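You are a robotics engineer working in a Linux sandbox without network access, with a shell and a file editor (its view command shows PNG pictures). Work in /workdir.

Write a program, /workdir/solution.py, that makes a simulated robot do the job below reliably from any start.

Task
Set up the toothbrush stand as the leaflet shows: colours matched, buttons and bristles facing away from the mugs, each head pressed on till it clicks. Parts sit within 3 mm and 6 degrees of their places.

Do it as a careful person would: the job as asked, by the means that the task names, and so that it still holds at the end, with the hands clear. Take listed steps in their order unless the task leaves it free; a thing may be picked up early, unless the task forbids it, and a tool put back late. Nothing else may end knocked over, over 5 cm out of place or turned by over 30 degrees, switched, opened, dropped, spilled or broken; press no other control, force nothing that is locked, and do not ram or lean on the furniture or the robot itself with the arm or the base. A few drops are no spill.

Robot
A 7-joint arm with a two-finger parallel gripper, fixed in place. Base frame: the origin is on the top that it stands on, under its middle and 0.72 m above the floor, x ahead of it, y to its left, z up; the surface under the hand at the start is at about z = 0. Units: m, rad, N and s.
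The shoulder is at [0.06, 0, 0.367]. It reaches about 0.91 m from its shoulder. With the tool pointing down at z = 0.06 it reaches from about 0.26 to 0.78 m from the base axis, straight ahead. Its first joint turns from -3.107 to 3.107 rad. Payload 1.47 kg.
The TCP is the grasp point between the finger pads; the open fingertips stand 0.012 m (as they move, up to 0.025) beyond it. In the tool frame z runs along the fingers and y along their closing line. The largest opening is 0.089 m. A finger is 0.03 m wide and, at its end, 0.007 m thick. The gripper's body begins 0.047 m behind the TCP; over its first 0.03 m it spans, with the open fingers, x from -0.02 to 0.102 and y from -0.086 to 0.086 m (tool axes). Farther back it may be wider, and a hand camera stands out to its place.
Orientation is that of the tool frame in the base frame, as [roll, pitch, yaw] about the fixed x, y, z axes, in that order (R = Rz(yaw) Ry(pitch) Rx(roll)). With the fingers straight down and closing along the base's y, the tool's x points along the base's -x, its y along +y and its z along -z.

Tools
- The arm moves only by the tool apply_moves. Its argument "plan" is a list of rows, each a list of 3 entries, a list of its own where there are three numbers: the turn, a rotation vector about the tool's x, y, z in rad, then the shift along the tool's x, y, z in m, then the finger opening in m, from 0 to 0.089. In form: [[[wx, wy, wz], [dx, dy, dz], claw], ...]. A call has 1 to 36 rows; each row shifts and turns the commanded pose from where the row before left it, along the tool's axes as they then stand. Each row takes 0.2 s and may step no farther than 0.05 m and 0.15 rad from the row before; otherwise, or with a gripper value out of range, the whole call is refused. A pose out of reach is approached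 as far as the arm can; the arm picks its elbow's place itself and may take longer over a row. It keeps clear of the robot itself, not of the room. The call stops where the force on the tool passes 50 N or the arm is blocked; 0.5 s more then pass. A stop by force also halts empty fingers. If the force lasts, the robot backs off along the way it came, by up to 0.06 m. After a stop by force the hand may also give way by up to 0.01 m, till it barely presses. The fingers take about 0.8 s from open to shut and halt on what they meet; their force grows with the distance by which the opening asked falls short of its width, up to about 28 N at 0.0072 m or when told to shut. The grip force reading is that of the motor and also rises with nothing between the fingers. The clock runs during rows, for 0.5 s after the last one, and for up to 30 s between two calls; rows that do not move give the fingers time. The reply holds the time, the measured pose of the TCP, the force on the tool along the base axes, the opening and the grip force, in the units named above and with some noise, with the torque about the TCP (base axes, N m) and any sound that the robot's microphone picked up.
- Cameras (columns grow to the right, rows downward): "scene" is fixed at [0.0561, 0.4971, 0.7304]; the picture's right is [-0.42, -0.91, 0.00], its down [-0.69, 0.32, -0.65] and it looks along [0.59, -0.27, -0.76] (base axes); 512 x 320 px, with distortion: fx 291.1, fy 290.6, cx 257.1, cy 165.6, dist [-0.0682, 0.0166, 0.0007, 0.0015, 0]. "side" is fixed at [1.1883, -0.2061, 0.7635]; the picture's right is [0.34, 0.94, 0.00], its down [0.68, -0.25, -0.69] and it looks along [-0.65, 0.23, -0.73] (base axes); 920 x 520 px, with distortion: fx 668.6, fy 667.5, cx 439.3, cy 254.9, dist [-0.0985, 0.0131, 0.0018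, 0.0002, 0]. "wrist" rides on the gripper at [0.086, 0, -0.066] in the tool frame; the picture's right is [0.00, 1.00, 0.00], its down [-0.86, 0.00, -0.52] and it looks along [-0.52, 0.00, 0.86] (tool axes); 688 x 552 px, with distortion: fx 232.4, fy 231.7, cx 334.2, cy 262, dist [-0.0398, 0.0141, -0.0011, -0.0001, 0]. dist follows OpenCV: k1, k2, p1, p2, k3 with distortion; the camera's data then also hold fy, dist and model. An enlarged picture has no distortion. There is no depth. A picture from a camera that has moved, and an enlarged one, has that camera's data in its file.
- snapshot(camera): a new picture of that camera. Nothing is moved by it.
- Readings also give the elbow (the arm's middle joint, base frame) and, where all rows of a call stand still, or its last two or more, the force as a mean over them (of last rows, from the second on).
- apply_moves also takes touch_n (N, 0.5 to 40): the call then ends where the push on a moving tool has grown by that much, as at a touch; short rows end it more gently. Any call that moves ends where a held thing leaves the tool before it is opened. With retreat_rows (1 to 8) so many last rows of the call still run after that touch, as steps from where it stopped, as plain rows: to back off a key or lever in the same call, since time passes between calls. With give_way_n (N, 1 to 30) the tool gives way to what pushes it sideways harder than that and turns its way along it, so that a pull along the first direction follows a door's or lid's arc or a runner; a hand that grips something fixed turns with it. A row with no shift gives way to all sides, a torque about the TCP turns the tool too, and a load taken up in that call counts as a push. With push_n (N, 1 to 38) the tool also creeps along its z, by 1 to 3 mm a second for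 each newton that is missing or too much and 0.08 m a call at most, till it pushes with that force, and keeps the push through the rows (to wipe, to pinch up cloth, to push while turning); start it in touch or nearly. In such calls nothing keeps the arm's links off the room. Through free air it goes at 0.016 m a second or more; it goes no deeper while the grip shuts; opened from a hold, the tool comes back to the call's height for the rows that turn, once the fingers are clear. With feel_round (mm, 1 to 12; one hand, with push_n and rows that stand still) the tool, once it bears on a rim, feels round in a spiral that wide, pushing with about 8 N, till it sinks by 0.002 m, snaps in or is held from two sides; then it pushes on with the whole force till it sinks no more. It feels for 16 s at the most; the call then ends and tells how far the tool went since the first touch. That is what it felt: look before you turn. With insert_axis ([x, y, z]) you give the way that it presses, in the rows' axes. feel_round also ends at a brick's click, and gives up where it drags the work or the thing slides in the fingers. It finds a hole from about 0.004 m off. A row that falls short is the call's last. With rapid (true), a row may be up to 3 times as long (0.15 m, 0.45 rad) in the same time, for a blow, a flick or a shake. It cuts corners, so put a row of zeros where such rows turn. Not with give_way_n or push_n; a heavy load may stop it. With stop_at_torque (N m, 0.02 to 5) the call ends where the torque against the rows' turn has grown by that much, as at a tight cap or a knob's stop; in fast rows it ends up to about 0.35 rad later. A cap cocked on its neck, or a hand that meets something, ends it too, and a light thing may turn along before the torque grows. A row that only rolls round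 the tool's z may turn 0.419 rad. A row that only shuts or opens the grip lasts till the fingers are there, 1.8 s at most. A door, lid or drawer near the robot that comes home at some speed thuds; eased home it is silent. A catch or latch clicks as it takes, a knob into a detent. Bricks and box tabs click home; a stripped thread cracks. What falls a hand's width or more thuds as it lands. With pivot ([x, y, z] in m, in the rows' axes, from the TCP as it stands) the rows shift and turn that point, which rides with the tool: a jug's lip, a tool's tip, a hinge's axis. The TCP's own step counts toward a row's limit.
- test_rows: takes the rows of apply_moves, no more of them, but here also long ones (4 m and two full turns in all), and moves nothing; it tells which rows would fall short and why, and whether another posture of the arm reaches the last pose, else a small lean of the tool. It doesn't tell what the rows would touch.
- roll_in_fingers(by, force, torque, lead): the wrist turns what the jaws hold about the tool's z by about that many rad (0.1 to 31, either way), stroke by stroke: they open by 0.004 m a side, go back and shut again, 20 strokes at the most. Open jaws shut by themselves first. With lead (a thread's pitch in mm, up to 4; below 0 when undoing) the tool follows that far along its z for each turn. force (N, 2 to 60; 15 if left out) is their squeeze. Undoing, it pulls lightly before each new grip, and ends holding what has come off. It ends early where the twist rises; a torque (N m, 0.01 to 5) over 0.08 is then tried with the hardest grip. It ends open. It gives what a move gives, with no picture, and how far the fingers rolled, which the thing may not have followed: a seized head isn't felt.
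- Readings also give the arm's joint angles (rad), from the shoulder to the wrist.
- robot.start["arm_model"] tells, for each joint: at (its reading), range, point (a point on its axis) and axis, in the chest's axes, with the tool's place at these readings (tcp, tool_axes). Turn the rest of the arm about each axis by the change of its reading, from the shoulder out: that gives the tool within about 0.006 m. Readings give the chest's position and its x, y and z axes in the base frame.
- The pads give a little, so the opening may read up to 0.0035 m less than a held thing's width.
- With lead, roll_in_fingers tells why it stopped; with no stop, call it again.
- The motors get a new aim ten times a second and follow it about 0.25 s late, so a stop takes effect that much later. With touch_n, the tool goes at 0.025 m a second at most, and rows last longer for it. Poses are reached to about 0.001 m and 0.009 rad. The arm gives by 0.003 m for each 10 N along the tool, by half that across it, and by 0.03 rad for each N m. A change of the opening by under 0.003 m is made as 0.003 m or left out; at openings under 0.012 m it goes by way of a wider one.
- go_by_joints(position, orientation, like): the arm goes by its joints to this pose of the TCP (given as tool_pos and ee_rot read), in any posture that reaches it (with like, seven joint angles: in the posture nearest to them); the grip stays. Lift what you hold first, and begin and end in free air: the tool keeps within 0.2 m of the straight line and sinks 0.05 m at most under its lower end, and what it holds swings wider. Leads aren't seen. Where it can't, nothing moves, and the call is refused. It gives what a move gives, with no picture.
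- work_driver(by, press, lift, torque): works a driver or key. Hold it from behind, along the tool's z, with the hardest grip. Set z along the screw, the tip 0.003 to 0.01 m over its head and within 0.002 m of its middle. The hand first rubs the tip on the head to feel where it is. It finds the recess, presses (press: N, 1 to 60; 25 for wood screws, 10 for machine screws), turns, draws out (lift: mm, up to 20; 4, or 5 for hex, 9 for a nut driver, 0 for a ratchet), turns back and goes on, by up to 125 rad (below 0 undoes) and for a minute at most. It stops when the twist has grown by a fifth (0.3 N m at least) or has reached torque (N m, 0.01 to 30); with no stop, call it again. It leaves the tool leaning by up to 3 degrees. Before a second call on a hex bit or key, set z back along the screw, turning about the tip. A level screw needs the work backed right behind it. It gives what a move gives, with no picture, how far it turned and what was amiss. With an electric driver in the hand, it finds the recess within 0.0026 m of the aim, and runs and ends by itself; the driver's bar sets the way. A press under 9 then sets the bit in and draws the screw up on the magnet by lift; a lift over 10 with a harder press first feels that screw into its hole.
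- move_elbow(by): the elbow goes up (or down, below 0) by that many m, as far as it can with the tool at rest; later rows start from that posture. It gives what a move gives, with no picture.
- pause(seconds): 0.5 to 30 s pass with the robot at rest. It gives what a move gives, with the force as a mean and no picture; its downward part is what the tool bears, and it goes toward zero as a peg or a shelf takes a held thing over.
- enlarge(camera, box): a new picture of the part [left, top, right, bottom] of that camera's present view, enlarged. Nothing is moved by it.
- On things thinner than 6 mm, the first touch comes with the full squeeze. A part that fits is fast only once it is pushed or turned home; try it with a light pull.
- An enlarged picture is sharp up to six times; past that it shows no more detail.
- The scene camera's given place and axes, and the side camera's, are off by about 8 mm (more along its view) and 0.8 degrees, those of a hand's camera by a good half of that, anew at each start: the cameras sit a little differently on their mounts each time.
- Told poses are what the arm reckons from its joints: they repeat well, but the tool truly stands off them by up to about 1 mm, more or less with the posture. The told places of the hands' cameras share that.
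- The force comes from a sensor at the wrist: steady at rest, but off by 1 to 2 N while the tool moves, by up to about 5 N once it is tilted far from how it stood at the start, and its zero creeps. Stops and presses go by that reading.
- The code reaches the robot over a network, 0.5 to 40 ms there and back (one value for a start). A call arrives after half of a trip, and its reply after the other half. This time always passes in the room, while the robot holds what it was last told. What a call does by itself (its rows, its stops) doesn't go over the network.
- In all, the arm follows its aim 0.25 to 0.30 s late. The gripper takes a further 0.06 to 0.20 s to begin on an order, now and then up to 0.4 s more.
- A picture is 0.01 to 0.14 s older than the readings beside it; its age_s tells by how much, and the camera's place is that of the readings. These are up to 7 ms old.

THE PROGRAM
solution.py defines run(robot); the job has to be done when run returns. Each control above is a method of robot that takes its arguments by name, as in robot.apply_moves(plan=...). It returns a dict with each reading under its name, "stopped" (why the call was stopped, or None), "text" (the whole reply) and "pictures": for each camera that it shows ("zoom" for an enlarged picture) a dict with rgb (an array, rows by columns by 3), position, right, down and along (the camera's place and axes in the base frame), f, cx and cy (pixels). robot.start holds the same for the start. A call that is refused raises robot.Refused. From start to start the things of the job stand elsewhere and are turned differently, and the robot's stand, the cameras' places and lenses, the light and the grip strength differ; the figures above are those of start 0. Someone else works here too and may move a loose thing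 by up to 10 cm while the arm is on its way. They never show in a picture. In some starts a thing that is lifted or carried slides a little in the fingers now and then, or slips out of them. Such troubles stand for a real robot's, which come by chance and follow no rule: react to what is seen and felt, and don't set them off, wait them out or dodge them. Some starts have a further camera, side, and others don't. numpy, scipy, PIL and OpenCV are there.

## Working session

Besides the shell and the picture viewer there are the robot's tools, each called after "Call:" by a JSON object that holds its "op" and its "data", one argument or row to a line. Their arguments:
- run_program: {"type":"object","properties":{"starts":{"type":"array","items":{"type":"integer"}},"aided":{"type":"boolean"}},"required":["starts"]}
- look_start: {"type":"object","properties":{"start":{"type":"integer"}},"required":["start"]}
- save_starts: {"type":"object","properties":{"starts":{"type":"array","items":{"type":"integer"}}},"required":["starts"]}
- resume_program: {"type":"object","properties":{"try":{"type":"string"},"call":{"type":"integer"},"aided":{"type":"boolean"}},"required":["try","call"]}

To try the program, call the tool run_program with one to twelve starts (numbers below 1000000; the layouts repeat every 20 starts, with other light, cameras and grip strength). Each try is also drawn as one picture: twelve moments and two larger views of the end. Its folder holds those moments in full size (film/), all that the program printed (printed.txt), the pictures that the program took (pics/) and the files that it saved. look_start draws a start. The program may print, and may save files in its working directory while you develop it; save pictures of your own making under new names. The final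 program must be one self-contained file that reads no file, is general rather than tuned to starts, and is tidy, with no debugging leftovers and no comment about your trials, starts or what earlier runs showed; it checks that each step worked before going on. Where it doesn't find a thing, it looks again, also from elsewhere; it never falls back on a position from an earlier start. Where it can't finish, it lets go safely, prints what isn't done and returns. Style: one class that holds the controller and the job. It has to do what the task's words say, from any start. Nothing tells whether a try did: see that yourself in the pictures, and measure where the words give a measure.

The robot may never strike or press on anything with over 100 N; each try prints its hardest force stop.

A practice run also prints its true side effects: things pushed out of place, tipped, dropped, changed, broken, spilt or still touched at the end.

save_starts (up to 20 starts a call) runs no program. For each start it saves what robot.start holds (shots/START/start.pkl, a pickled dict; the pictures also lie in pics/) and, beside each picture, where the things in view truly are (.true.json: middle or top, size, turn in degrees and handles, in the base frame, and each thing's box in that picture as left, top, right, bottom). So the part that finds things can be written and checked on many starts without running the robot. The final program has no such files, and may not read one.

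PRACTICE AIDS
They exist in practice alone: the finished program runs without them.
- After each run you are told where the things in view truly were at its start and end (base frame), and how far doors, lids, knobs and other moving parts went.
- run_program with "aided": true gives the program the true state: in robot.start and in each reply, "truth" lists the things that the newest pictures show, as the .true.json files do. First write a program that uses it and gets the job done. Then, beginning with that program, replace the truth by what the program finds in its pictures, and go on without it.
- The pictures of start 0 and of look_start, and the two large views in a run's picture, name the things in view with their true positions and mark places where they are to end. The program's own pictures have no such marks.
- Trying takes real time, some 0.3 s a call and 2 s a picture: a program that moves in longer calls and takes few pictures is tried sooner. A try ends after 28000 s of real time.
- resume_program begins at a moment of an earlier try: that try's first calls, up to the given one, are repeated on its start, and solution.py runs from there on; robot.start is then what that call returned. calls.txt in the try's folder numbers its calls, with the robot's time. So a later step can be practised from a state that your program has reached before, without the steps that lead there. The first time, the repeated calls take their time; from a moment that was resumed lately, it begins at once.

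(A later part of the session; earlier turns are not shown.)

```bash
cd /workdir && cat src/b_vision.py src/c_search.py src/dbg.py src/z_run.py
```

```text
def white_of(rgb):
    """The colour cast of a picture, from its bright and nearly grey pixels."""
    pixels = rgb[::3, ::3].reshape(-1, 3).astype(float) + 1
    pixels = pixels[pixels.max(1) < 252]
    pixels = pixels[pixels.mean(1) >= np.median(pixels.mean(1))]
    shares = pixels / pixels.mean(1, keepdims=True)
    tinge = np.ptp(shares / np.median(shares, axis=0), axis=1)
    return np.median(shares[tinge <= max(0.2, tinge.min())], axis=0)


def make_view(picture, white):
    """A picture without distortion or colour cast, with its camera's told pose."""
    focal = np.array([picture["f"], picture.get("fy", picture["f"])], float)
    centre = np.array([picture["cx"], picture["cy"]], float)
    rgb = picture["rgb"]
    if picture.get("dist") is not None:
        matrix = np.array([[focal[0], 0, centre[0]], [0, focal[1], centre[1]], [0, 0, 1]])
        rgb = cv2.undistort(rgb, matrix, np.array(picture["dist"], float))
    image = cv2.GaussianBlur(np.minimum(rgb / (255 * white), 1 / white.max()).astype(np.float32), (0, 0), 0.8)
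    hue, saturation, value = cv2.split(cv2.cvtColor(image, cv2.COLOR_RGB2HSV))
    masks, tints = {}, {}
    for paint, (low, high, least, faint) in HUES.items():
        in_hue = ((hue - low) % 360 < high - low) & (value > 0.1)
        masks[paint], tints[paint] = in_hue & (saturation > least), in_hue & (saturation > faint)
    masks["white"] = masks["steel"] = (saturation < 0.16) & (value > 0.27)
    tints["white"] = tints["steel"] = saturation * value < 0.16 * np.maximum(value, 0.3)
    masks["dark"], tints["dark"] = value < 0.3, tints["white"] & (value < 0.45)
    axes = Rotation.from_matrix(np.array([picture[k] for k in ("right", "down", "along")]).T).as_matrix()
    told = frame(axes, picture["position"])
    return SimpleNamespace(told=told, pose=told, focal=focal, centre=centre, masks=masks, tints=tints, hand=[],
                           size=np.array(rgb.shape[1::-1]), lab=cv2.cvtColor(image, cv2.COLOR_RGB2Lab))


def depth_in(view, points):
    return (points - view.pose[:3, 3]) @ view.pose[:3, 2]


def project(view, points):
    local = (points - view.pose[:3, 3]) @ view.pose[:3, :3]
    return local[..., :2] / np.maximum(local[..., 2:], MM) * view.focal + view.centre


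def rays_of(view, pixels):
    return np.c_[(pixels - view.centre) / view.focal, np.ones(len(pixels))] @ view.pose[:3, :3].T


def in_frame(view, pixels, margin=0):
    return ((pixels >= margin) & (pixels <= view.size - 1 - margin)).all(-1)


def painted(view, paint, pixels, faintly=False):
    index = np.clip(np.rint(pixels), 0, view.size - 1).astype(int)
    return (view.tints if faintly else view.masks)[paint][index[..., 1], index[..., 0]]


def first_hits(view, pixels, things):
    """For each pixel the thing, the solid and the paint that its ray meets first (-1, -1, "" for none)."""
    rays = rays_of(view, pixels)
    rays /= np.linalg.norm(rays, axis=1, keepdims=True)
    nearest = np.full(len(rays), np.inf)
    which, piece, paint = np.full(len(rays), -1), np.full(len(rays), -1), np.full(len(rays), "", "U8")
    for i, thing in enumerate(things):
        eye, local = carry(inverse(thing.pose), view.pose[:3, 3]), rays @ thing.pose[:3, :3]
        for j, body in enumerate(thing.shape):
            to = body.middle - eye
            near = np.flatnonzero(to @ to - (local @ to) ** 2 < body.radius ** 2)
            if not len(near):
                continue
            slope = local[near] @ body.planes[:, :3].T
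            slope[slope == 0] = 1e-12
            reach = -(body.planes[:, :3] @ eye + body.planes[:, 3]) / slope
            enter = np.where(slope < 0, reach, -np.inf).max(1)
            hit = (enter > 0) & (enter < np.where(slope > 0, reach, np.inf).min(1)) & (enter < nearest[near])
            near = near[hit]
            nearest[near], which[near], piece[near], paint[near] = enter[hit], i, j, body.paint
    return which, piece, paint


def outline(view, thing, others=(), count=60):
    """Points on the thing's visible outlines and colour borders, with outward normals in the picture."""
    points, normals, owner = [np.empty((0, 3))], [np.empty((0, 2))], []
    for j, body in enumerate(thing.shape):
        corners = carry(thing.pose, body.points)
        if not body.traced or depth_in(view, corners).min() < 10 * MM:
            continue
        pixels = project(view, corners)
        a = cv2.convexHull(pixels.astype(np.float32), returnPoints=False)[:, 0]
        b = np.roll(a, -1)
        sides = pixels[b] - pixels[a]
        lengths = np.linalg.norm(sides, axis=1) + 1e-9
        ends = np.cumsum(lengths)
        gap = max(2.0, ends[-1] / count)
        along = np.arange(gap / 2, ends[-1], gap)
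        k = np.searchsorted(ends, along)
        back = ((ends[k] - along) / lengths[k])[:, None]
        points.append(corners[a[k]] * back + corners[b[k]] * (1 - back))
        normals.append(sides[k, ::-1] * [1, -1] / lengths[k, None])
        owner += [j] * len(k)
    points, normals, owner = np.vstack(points), np.vstack(normals), np.array(owner, int)
    pixels = project(view, points)
    which, piece, paint = first_hits(view, np.vstack([pixels - 1.5 * normals, pixels + 1.5 * normals]),
                                     [thing, *view.hand, *others])
    inner, outer = slice(len(pixels)), slice(len(pixels), None)
    keep = (in_frame(view, pixels, 4) & (which[inner] == 0) & (piece[inner] == owner) & (paint[outer] != "hand")
            & ((paint[inner] != paint[outer]) | ((which[outer] > 0) & (paint[inner] == "white"))))
    return SimpleNamespace(points=points[keep], pixels=pixels[keep], normals=normals[keep],
                           paint=paint[inner][keep], piece=owner[keep])


def tally(views, thing, others=(), slack=1.2 * MM):
    """For each solid: how many outline points show its paint inside and not outside, and how many were tried."""
    hits, counts = np.zeros(len(thing.shape)), np.zeros(len(thing.shape))
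    for view in views:
        line = outline(view, thing, others, count=40)
        step = np.maximum(1.5, slack * view.focal[0] / depth_in(view, line.points))[:, None] * line.normals
        for paint in set(line.paint) - {"steel"}:
            own = line.paint == paint
            good = (painted(view, paint, (line.pixels - step)[own], faintly=paint != "white")
                    & ~painted(view, paint, (line.pixels + step)[own]))
            np.add.at(hits, line.piece[own], good)
            np.add.at(counts, line.piece[own], 1)
    return hits, counts


def likeness(views, thing, others=()):
    """From 0 to 1: how well the thing's outlines match the pictures."""
    hits, counts = tally(views, thing, others)
    weights = np.array([1.0 if body.paint in HUES else 0.4 for body in thing.shape]) * np.minimum(counts, 12)
    return float(weights @ (hits / np.maximum(counts, 1)) / max(weights.sum(), 12))


def is_gone(view, thing, others):
    """Whether the picture shows most of the thing's place, and other colours there than the thing's."""
    points = skin(thing)
    if depth_in(view, points).min() < 30 * MM:
        return False
    pixels = project(view, points[::len(points) // 150 + 1])
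    which, _, paints = first_hits(view, pixels, [thing, *view.hand, *others])
    seen = (which == 0) & in_frame(view, pixels, 12)
    for margin in ((-18, 18), (18, 18)):
        seen &= first_hits(view, pixels + margin, view.hand)[0] < 0
    if seen.sum() < 0.6 * max((which >= 0).sum(), 20):
        return False
    shares = [painted(view, paint, pixels[seen & (paints == paint)], faintly=paint != "white").mean()
              for paint in set(paints[seen]) - {"red", "dark"} if (paints[seen] == paint).sum() > 15]
    return min(shares, default=1) < 0.25


def find_edges(view, line, reach):
    """How far along each normal the picture's edge lies (pixels), and how much to trust it."""
    steps = np.arange(-np.ceil(reach) - 3, np.ceil(reach) + 3.1, 0.5)
    track = line.pixels[:, None] + line.normals[:, None] * steps[:, None]
    lab = cv2.remap(view.lab, track.astype(np.float32), None, cv2.INTER_LINEAR, borderMode=cv2.BORDER_REPLICATE)
    grey = np.isin(line.paint, ("white", "steel"))
    lab[np.isin(line.paint, list(HUES)), :, 0] *= 0.3
    slope = np.linalg.norm(lab[:, 2:] - lab[:, :-2], axis=2)
    inside, beyond = np.zeros((2, *track.shape[:2]), bool)
    for paint in set(line.paint):
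        own = line.paint == paint
        inside[own] = painted(view, paint, track[own], faintly=True)
        beyond[own] = painted(view, paint, track[own], faintly=paint in ("white", "steel"))
    before, here, after = slope[:, 4:-6], slope[:, 5:-5], slope[:, 6:-4]
    fitting = inside[:, :-12] * np.where(beyond[:, 12:], np.where(grey, 0.5, 0.0)[:, None], 1.0)
    trust = (here >= before) * (here >= after) * fitting * np.minimum(here / 5, 1) ** 2
    steps = steps[6:-6]
    best = (np.arange(len(trust)), np.argmax(trust * here ** 0.25 / (1 + (steps / reach) ** 2), axis=1))
    bend = np.minimum(before[best] - 2 * here[best] + after[best], -1e-6)
    return steps[best[1]] + 0.25 * (before[best] - after[best]) / bend, trust[best]


def support(views, thing, others=()):
    """From 0 to 1: how much of the thing's outline lies right on edges of the pictures."""
    marks = [np.zeros(10)]
    for view in views:
        line = outline(view, thing, others)
        if len(line.pixels):
            slack = max(1.0, 0.3 * MM * view.focal[0] / depth_in(view, line.points).mean())
            miss, trust = find_edges(view, line, 2 * slack)
            marks.append(np.minimum(2 * trust, 1) * np.exp(-0.5 * (miss / slack) ** 2))
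    return float(np.concatenate(marks).mean())


def quality(views, thing, others=()):
    """From 0 to 2; about 1 and more where the thing is truly there."""
    return likeness(views, thing, others) + support(views, thing, others)


def pixel_rates(view, line, about):
    """How each outline point moves along its normal for a twist of the thing in the frame `about`."""
    local = carry(inverse(view.pose), line.points)
    scaled = line.normals * view.focal / local[:, 2:]
    rate = np.c_[scaled, -(scaled * local[:, :2]).sum(1) / local[:, 2]] @ view.pose[:3, :3].T @ about[:3, :3]
    return np.c_[rate, np.cross(carry(inverse(about), line.points), rate)]


def solve_edges(rates, misses, trust, spread, drift, sigma):
    """The robust least-squares step, with the drift so far held back by the spreads `sigma`."""
    step = np.zeros(len(sigma))
    for widen in (4, 2, 1, 1):
        weights = 0.5 * trust / (1 + ((misses - rates @ step) / (widen * spread)) ** 2) ** 2
        normal = rates.T @ (rates * weights[:, None]) + np.diag(sigma ** -2.0)
        step = np.linalg.solve(normal, rates.T @ (weights * misses) - drift / sigma ** 2)
    return step


def fit(views, thing, sigma, others=(), about=None, reach=4 * MM):
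    """Move the thing's outlines onto the pictures' edges; `sigma` is its freedom in the frame `about`."""
    first, sigma = thing.pose, np.maximum(sigma, 1e-6)
    about = first if about is None else about
    drift = np.zeros(6)
    for share in (1, 0.7, 0.45, 0.3, 0.15, 0.1):
        parts = []
        for view in views:
            line = outline(view, thing, others)
            if len(line.pixels):
                span = max(2.5, share * reach * view.focal[0] / depth_in(view, line.points).mean())
                parts.append((pixel_rates(view, line, about @ frame(None, drift[:3])),
                              *find_edges(view, line, span), np.full(len(line.pixels), max(1.0, span / 3))))
        if not parts:
            break
        drift += solve_edges(*map(np.concatenate, zip(*parts)), drift, sigma)
        thing.pose = twisted(first, drift, about)
    return quality(views, thing, others)



# Where a part must (+1) and must not (-1) show a paint ("own": its colour): millimetres along its
# axis, toward the camera and to both sides.
PROBES = {
    "mug": [("own", 1, 36, 0, 0), ("own", 1, 8, 26, 0), ("own", 1, 36, 0, 20), ("own", 1, 66, -15, 0),
            ("own", -1, 36, 0, 34), ("own", -1, 78, -28, 0), ("own", -1, -5, 32, 0)],
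    "ring": [("own", 1, 7, 9, 0), ("own", 1, 9, 0, 7.5), ("own", 1, 9, -7.5, 0),
             ("own", -1, 7, 0, 15), ("own", -1, 13, -13, 0), ("own", -1, -3, 13, 0)],
    "handle": [("own", 1, 42, 13.5, 0), ("own", 1, 42, 10, 8), ("white", 1, 12, 13.5, 0), ("white", 1, 105, 12, 0),
               ("own", -1, 42, 0, 19), ("own", -1, 12, 13.5, 0)],
    "tube": [("teal", 1, 10, 15, 0), ("teal", 1, 10, 11, 9), ("teal", 1, 48, 14, 0), ("white", 1, 105, 0, 0),
             ("teal", -1, 10, 0, 21), ("teal", -1, -6, 18, 0)],
    "head": [("thin", 1, 10, 2, 0), ("white", 1, 2, 4, 0), ("white", 1, 26, 0, 0), ("white", 1, 70, 0, 0),
             ("white", -1, 8, 0, 12), ("white", -1, 36, 0, 12), ("white", -1, -3, 11, 0)]}
# The ways that a fallen part's axis may point.
ANY_AXIS = [UP] + [turn(UP * yaw * DEG) @ turn([tilt * DEG, 0, 0]) @ UP
                   for tilt in (20, 55, 75, 90, 105, 125) for yaw in range(0, 360, 30 if tilt == 20 else 12)]


def unexplained(view, things, paints):
    """The picture with masks that leave out what these things account for of these paints."""
    masks = {paint: mask.astype(np.uint8) for paint, mask in view.masks.items()}
    for thing in things:
        for body in thing.shape:
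            corners = carry(thing.pose, body.points)
            if body.paint in paints and depth_in(view, corners).min() > 10 * MM:
                hull = cv2.convexHull(project(view, corners).astype(np.int32))
                cv2.fillConvexPoly(masks[body.paint], hull, 0)
                cv2.polylines(masks[body.paint], [hull], True, 0, 2)
    masks["thin"] = cv2.morphologyEx(masks["white"], cv2.MORPH_TOPHAT, np.ones((23, 23), np.uint8))
    return SimpleNamespace(**{**vars(view), "masks": {paint: mask > 0 for paint, mask in masks.items()}})


def probes_of(thing):
    return [(thing.colour if paint == "own" else paint, sign, z * MM, front * MM, way * side * MM)
            for paint, sign, z, front, side in PROBES[thing.kind] for way in ((1, -1) if side else (1,))]


def votes_for(views, paint, points):
    """In how many of the pictures each point has this paint."""
    pixels = (project(view, points) for view in views)
    return sum(painted(view, paint, at) & in_frame(view, at) for view, at in zip(views, pixels))


def probe_scores(views, thing, feet, axis):
    """How well the part would match the pictures with its foot at each of `feet` and this axis."""
    probes = probes_of(thing)
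    signs = np.array([probe[1] for probe in probes])
    weights = np.where(signs > 0, 1 / (signs > 0).sum(), -1 / (signs < 0).sum())
    total, count = np.zeros(len(feet)), np.zeros(len(feet))
    for view in views:
        front = view.pose[:3, 3] - feet
        end = np.sign(front @ axis)[:, None]
        front -= np.outer(front @ axis, axis)
        front /= np.linalg.norm(front, axis=1, keepdims=True) + 1e-9
        side = np.cross(axis, front)
        pixels = [project(view, feet + z * axis + f * front * (1 if 0 < z < HEIGHT[thing.kind] else end) + s * side)
                  for _, _, z, f, s in probes]
        score = np.maximum(weights @ [painted(view, probe[0], at) for probe, at in zip(probes, pixels)], 0)
        seen = in_frame(view, np.array(pixels)).all(0)
        total += seen * score ** 2
        count += seen * np.where(score > 0, 1, 0.3)
    return total / (count + 1)


def peaks(scores, points, apart, count):
    found, scores = [], scores.copy()
    while len(found) < count and len(scores) and scores.max() > 0.1:
        found.append(int(scores.argmax()))
        scores[np.linalg.norm(points - points[found[-1]], axis=1) < apart] = 0
    return found


def guesses_for(views, thing, marks, axes, count):
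    """The likeliest poses of a part with one of these axes and its first probe at one of the marks."""
    paint, _, height, _, _ = probes_of(thing)[0]
    votes = votes_for(views, paint, marks)
    best = np.argsort(-votes - np.random.default_rng(0).uniform(0, 2, len(votes)))[:500000 // len(axes)]
    marks = marks[best[votes[best] >= max(2, votes.max() // 2)]]
    ends = np.vstack([np.c_[marks - height * axis, marks + (HEIGHT[thing.kind] - height) * axis] for axis in axes])
    scores = np.concatenate([probe_scores(views, thing, marks - height * axis, axis) for axis in axes])
    scores[ends[:, [2, 5]].min(1) < -5 * MM] = 0
    return [frame(Rotation.align_vectors([axes[k // len(marks)]], [UP])[0].as_matrix(), ends[k, :3])
            for k in peaks(scores, ends, 0.016 + HEIGHT[thing.kind] / 8, count)]


def best_spin(views, thing, others):
    """Turn a part that has a front about its axis to where it matches best."""
    if thing.kind in ROUND:
        return
    first, scores = thing.pose, []
    spins = np.arange(0, PERIOD[thing.kind] - DEG, 10 * DEG)
    for spin in spins:
        thing.pose = first @ upright(0, 0, 0, spin)
        scores.append(tally(views, thing, others, slack=0.8 * MM)[0].sum())
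    scores = np.array(scores)
    thing.pose = first @ upright(0, 0, 0, spins[np.argmax(2 * scores + np.roll(scores, 1) + np.roll(scores, -1))])


def fit_freely(views, thing, sigma, others):
    """Fit a part whose turn about its axis is unknown."""
    fit(views, thing, sigma * [1, 1, 1, 1, 1, 0], others)
    best_spin(views, thing, others)
    return fit(views, thing, sigma * [1, 1, 1, 1, 1, thing.kind not in ROUND], others)


def find_stand(view, height):
    """The best match for the stand in one picture: its score, pose and order of colours."""
    spots = []
    for colour in COLOURS:
        _, _, stats, middles = cv2.connectedComponentsWithStats(view.masks[colour].astype(np.uint8))
        rays = rays_of(view, middles[1:])
        depth = (height + 7 * MM - view.pose[2, 3]) / np.minimum(rays[:, 2], -1e-3)
        area = stats[1:, cv2.CC_STAT_AREA] * (depth / view.focal[0]) ** 2
        pads = (area > 4e-4) & (area < 6e-3) & (depth < 2)
        spots += list((view.pose[:3, 3] + rays * depth[:, None])[pads])
    marks = [[(x, PAD_Y, 7 * MM), (x - 14 * MM, PAD_Y, 7 * MM), (x + 14 * MM, PAD_Y, 7 * MM),
              (x - 16 * MM, 0, 18 * MM), (x + 16 * MM, 0, 18 * MM)] for x in ROW]
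    blanks = [(x + 35 * MM, y, 0) for x in ROW for y in (PAD_Y / 2, 90 * MM)]
    best = (0.0, None, None)
    for a, b in permutations(spots, 2):
        gap = np.linalg.norm(b - a) / (ROW[1] - ROW[0])
        places = round(gap)
        if not 1 <= places <= 3 or abs(gap - places) > 0.2:
            continue
        for first in range(4 - places):
            pose = upright(*(a + b)[:2] / 2, height, np.arctan2(*(b - a)[1::-1]))
            pose = pose @ frame(None, (-(ROW[first] + ROW[first + places]) / 2, -PAD_Y, 0))
            pixels = project(view, carry(pose, marks))
            shown = {c: (painted(view, c, pixels) & in_frame(view, pixels)).mean(1) for c in COLOURS}
            order = max(permutations(COLOURS), key=lambda o: sum(shown[c][i] for i, c in enumerate(o)))
            score = (0.8 * np.mean([shown[c][i] for i, c in enumerate(order)])
                     + 0.2 * painted(view, "white", project(view, carry(pose, blanks))).mean())
            if score > best[0]:
                best = (score, pose, order)
    return best


def triangulate(first, second):
    """Points in space from the features that two pictures share."""
    finder = cv2.SIFT_create(contrastThreshold=0.02)
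    (keys_a, marks_a), (keys_b, marks_b) = (finder.detectAndCompute((view.lab[..., 0] * 2.55).astype(np.uint8), None)
                                            for view in (first, second))
    if min(len(keys_a), len(keys_b)) < 2:
        return np.empty((0, 3))
    pairs = np.array([(keys_a[a.queryIdx].pt, keys_b[a.trainIdx].pt)
                      for a, b in cv2.BFMatcher().knnMatch(marks_a, marks_b, k=2)
                      if a.distance < 0.7 * b.distance]).reshape(-1, 2, 2)
    along_a, along_b = rays_of(first, pairs[:, 0]), rays_of(second, pairs[:, 1])
    across = np.cross(along_a, along_b)
    depth = (np.cross(second.pose[:3, 3] - first.pose[:3, 3], along_b) * across).sum(1) / ((across ** 2).sum(1) + 1e-12)
    points = first.pose[:3, 3] + along_a * depth[:, None]
    return points[(depth > 0.05) & (depth < 1) & (np.linalg.norm(project(second, points) - pairs[:, 1], axis=1) < 1.2)]


def sheet_through(points):
    """Points over the whole of the flat, upright sheet that most of these lie on: the leaflet."""
    if len(points) < 8:
        return np.empty((0, 3))
    trios = points[np.random.default_rng(0).integers(len(points), size=(300, 3))]
    normals = np.cross(trios[:, 1] - trios[:, 0], trios[:, 2] - trios[:, 0])
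    gaps = np.einsum("ijk,ik->ij", points - trios[:, :1], normals)
    points = points[max(abs(gaps) < 6 * MM * np.linalg.norm(normals, axis=1, keepdims=True), key=np.sum)]
    if len(points) < 8 or np.ptp(points[:, 2]) < 0.04:
        return np.empty((0, 3))
    middle = points.mean(0)
    normal = np.linalg.svd(points - middle, full_matrices=False)[2][2]
    if abs(normal[2]) > 0.7:
        return np.empty((0, 3))
    across = np.cross(normal, UP) / np.linalg.norm(normal[:2])
    rise = np.cross(across, normal) / np.linalg.norm(normal[:2])
    sides = (points - middle) @ across
    return np.array([middle + side * across + (z - middle[2]) * rise
                     for side in np.arange(sides.min() - 0.04, sides.max() + 0.05, 0.012)
                     for z in np.arange(0, points[:, 2].max() + 0.13, 0.012)])



import pickle, time, os
np.set_printoptions(precision=4, suppress=True, linewidth=170)
_S = SimpleNamespace(job=None, n=0, t0=time.time())
def show(p):
    return 'None' if p is None else f"({p[0,3]*1e3:.1f},{p[1,3]*1e3:.1f},{p[2,3]*1e3:.1f}) yaw {yaw_of(p)/DEG:.1f} tilt {tilt_of(p)/DEG:.1f}"
def _log(*a):
    with open('log.txt', 'a') as f: print(f"[{_S.job.reply['clock'] if _S.job else 0:.0f}|c{_S.n}]", *a, file=f)
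def dbg(*a): _log(*a)
def dbg2(*a): _log('  .', *a)
def dbg_reply(job, rows, options):
    _S.job = job; _S.n += 1; r = job.reply
    extra = [l for l in r['text'].split('\n') if l.split(':')[0] not in ('clock','tool_pos','ee_rot','ft_force','moment','gripper_width','gripper_force','joint angles','elbow','chest position','chest axes') and not l.startswith('joints allow')]
    _log('  >', len(rows), options or '', r['tool_pos'], 'F', r['ft_force'], 'w', r['gripper_width'], r['gripper_force'], 'q', np.round(r['joint angles'], 1).tolist(), (r['stopped'] or '').replace('the force on the tool changed by as much as was asked; the commanded pose now lies on the row\'s line, as far along as the tool got','TOUCH'), *[e for e in extra if e != r['stopped'] and not e.startswith('mean force')])
def dbg_view(job, view):
    _S.job = job; _S.n += 1; view.n = _S.n; _S.k = getattr(_S, 'k', -1) + 1
    rec = dict(n=_S.n, k=_S.k, tool=job.tool, mount=job.mount, cor=job.correction, white=job.white, opening=job.opening, in_hand=job.in_hand, clutter=job.clutter if _S.k % 20 == 11 else None,
               held=None if job.held is None else [t is job.held for t in job.things].index(True), stand=job.stand and job.stand.pose,
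               things=[(t.kind, t.colour, t.pose, t.seat, t.done) for t in job.things])
    with open('states.pkl', 'ab') as f: pickle.dump(rec, f)
def dbg_save(name, *items):
    def slim(x):
        if isinstance(x, list): return [slim(y) for y in x]
        if hasattr(x, 'lab'): return SimpleNamespace(told=x.told, tool=x.tool)
        return x
    pickle.dump([slim(i) for i in items], open(name + '.pkl', 'wb'))
def dbg_draw(view, things, others=(), tag=''):
    im = (cv2.cvtColor(view.lab, cv2.COLOR_Lab2BGR) * 255).clip(0, 255).astype(np.uint8)
    for t in things:
        if t.pose is None: continue
        l = outline(view, t, [o for o in others if o is not t], count=110)
        for p in l.pixels: cv2.circle(im, tuple(np.round(p * 16).astype(int)), 10, (0, 0, 255), -1, cv2.LINE_AA, 4)
    im = im[::-1, ::-1].copy(); cv2.putText(im, f'{view.n} {tag}', (4, 20), 0, 0.7, (0, 255, 255), 2)
    cv2.imwrite(f'd{view.n:03d}.jpg', im, [cv2.IMWRITE_JPEG_QUALITY, 88])
def dbg_diff(a, b):
    return f"d{((a[:3,3]-b[:3,3])*1e3).round(1).tolist()} r{(turn_between(b, a)/DEG).round(1).tolist()}"
def dbg_grasp(g):
    return f"lean {-np.arcsin(g[2,0]):.1f} heading {(np.arctan2(g[1,1],g[0,1])/DEG-90)%360:.0f}"
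def resumed(robot, start):
    fake = SimpleNamespace(start=pickle.load(open(f'/workdir/shots/{start}/start.pkl', 'rb')))
    j = ToothbrushStand(fake); j.robot = robot; robot_start = fake.start
    j.read(robot.pause(seconds=0.5)); _S.job = j
    return j

def run(robot):
    ToothbrushStand(robot).run()
```

```bash
cd /workdir && cat ev.py lg.py ds.py hs.py; python3 ev.py 016 415 | cut -c1-220 | tail -70
```

```text
import sys,re
for run in sys.argv[2:]:
    print('==',run)
    for l in open(f'runs/{sys.argv[1]}_start{run}/log.txt'):
        if re.search(r'\] (DROP|SETBACK|study|truth|detour|elbow)',l) or (re.search(r'\] search',l) and int(re.search(r'c(\d+)',l)[1])>25) or re.search(r'PLAN .* None ',l):
            print(re.sub(r'\[\d+\|','[',l.rstrip()).replace('the move was stopped: stopped in','').replace('the force on the tool passed its limit','force').replace(' (the readings are from after the stop); the commanded pose is now the measured one','')[:150])
import sys,re
run,a,b=sys.argv[1],int(sys.argv[2]),int(sys.argv[3]); full=len(sys.argv)>4
for l in open(f'runs/{run}/log.txt'):
    m=re.match(r'\[\d+\|c(\d+)\]',l)
    if not m or not a<=int(m[1])<=b or '   .' in l: continue
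    if '   >' in l and not full: continue
    print(re.sub(r' q \[[^]]*\]','',l.rstrip()).replace("{'touch_n': ","t").replace('-0.0,','0,').replace('0.0,','0,')[:170])
import sys,cv2,numpy as np
from dev import tile
ims=[]; run=None
for a in sys.argv[3:]:
    if 'start' in a: run=a
    else: ims.append(cv2.imread(f'runs/{run}/d{int(a):03d}.jpg'))
tile(ims,int(sys.argv[1]),'v/o.png',int(sys.argv[2]))
import re,glob,sys,numpy as np
for d in sorted(sum((glob.glob(f'runs/{p}_start*') for p in sys.argv[1:]),[])):
    out=[]; cur=None
    for l in open(d+'/log.txt'):
        m=re.match(r'\[\d+\|c(\d+)\] (\w+) (.*)',l)
        if not m: continue
        if m[2]=='PLAN': cur=dict(c=m[1],down=[],st=[],pl=None,ld=None) if m[3].startswith('head') else None; out+=[cur] if cur else []
        elif cur and m[2]=='down': cur['down'].append(eval(re.search(r'd(\[.*?\])',m[3])[1])[2])
        elif cur and m[2]=='stroke' and cur['pl'] is None: cur['st'].append((float(re.search(r'([-\d.]+) *\] d',m[3])[1]),eval(re.search(r'd(\[.*?\])',m[3])[1])[2]))
        elif cur and m[2]=='placed' and cur['pl'] is None: cur['pl']=(eval(re.search(r' d(\[.*?\])',m[3])[1])[2],float(re.search(r'tilt (\S+)',m[3])[1]))
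    print(d[-3:],' | '.join(f"{','.join(f'{x:.0f}' for x in c['down'])}>{min([s[1] for s in c['st']],default=0):.0f}@{max([s[0] for s in c['st']],default=0):.0f}N>{c['pl'][0]:.0f}/{c['pl'][1]:.0f}°" for c in out if c['pl'] and c['down']))
== 415
```

```bash
cd /workdir && grep -n "blue handle\|PLAN head\|RESULT head" runs/016_start415/log.txt | cut -c1-220; tail -40 runs/016_start415/printed.txt | cut -c1-200; ls runs/016_start415 | grep -v jpg
```

```text
27:[30|c19]   .    cand blue handle None 1.66 (279.1,-30.0,8.0) yaw 140.4 tilt 0.0
28:[30|c19]   .    cand blue handle None 0.34 (365.4,-307.9,8.0) yaw 113.7 tilt 0.0
29:[30|c19]   .    cand blue handle None 0.38 (525.7,-428.8,8.0) yaw 162.5 tilt 0.0
30:[30|c19] search blue handle None 1.66 (279.1,-30.0,8.0) yaw 140.4 tilt 0.0
273:[338|c192] PLAN blue handle blue 0.2 lean 0.2 heading 70 (596.0,-204.1,25.5) yaw 134.7 tilt 0.0
276:[344|c196] sight blue handle 1.55 (279.6,-32.8,8.0) yaw 139.2 tilt 0.0 d[0.5, -2.7, -0.0] r[0.0, 0.0, -1.3]
279:[350|c199] sight blue handle 1.5 (279.7,-32.5,8.0) yaw 139.4 tilt 0.0 d[0.1, 0.2, -0.0] r[0.0, 0.0, 0.2]
282:[353|c202] load blue handle 1.46 1.46 (279.4,-32.2,29.4) yaw 139.4 tilt 0.8 change d[-0.1, -0.3, 1.0] r[0.7, 0.1, -0.2]
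284:[359|c204] load blue handle 1.55 1.55 (595.5,-205.4,97.5) yaw 134.7 tilt 0.3 change d[-0.2, 0.1, 0.3] r[-0.1, 0.1, -0.1]
287:[361|c207] load blue handle 1.58 1.58 (596.2,-203.6,54.1) yaw 134.7 tilt 0.2 change d[0.3, -0.0, -0.2] r[0.0, 0.0, -0.0]
295:[374|c213] placed blue handle [1.67, 1.65, 1.61] (596.6,-204.8,24.8) yaw 134.3 tilt 0.1 d[0.0, -1.1, -0.8] r[0.1, -0.1, -0.4]
296:[374|c213] RESULT blue handle blue
383:[500|c291] seat blue handle 1.7 (596.7,-204.6,25.1) yaw 134.4 tilt 0.1 change d[1.6, -1.1, -0.9] r[0.0, 0.0, 0.1]
394:[514|c298] PLAN head yellow 0.5 lean -0.1 heading 60 (447.8,-55.1,157.3) yaw 134.7 tilt 0.1
449:[579|c339] RESULT head yellow
450:[579|c339] PLAN head green 0.1 lean -0.0 heading 120 (497.8,-103.9,157.1) yaw 134.7 tilt 0.1
530:[671|c397] RESULT head green
531:[671|c397] PLAN head blue 1.7 lean -0.4 heading 30 (596.8,-204.7,157.1) yaw 134.7 tilt 0.1
544:[697|c411] seat blue handle 1.12 (595.8,-204.3,25.8) yaw 134.3 tilt 0.1 change d[0.7, -0.8, -0.2] r[-0.0, 0.0, -0.1]
697:[855|c509] PLAN head blue 0.0 lean -0.0 heading 90 (595.9,-204.2,157.8) yaw 134.7 tilt 0.1
702:[860|c514] RESULT head blue
703:[860|c514] PLAN head pink 0.3 lean 0.1 heading 60 (546.9,-155.3,157.5) yaw 134.7 tilt 0.1
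779:[943|c570] RESULT head pink
791:[969|c586] still there blue handle 1.06 d[-0.5, 0.5, -0.7] r[-0.2, 0.1, 0.0]
The stand is set up.
calls.txt
film
film.png
log.txt
pics
printed.txt
solution.py
states.pkl
```

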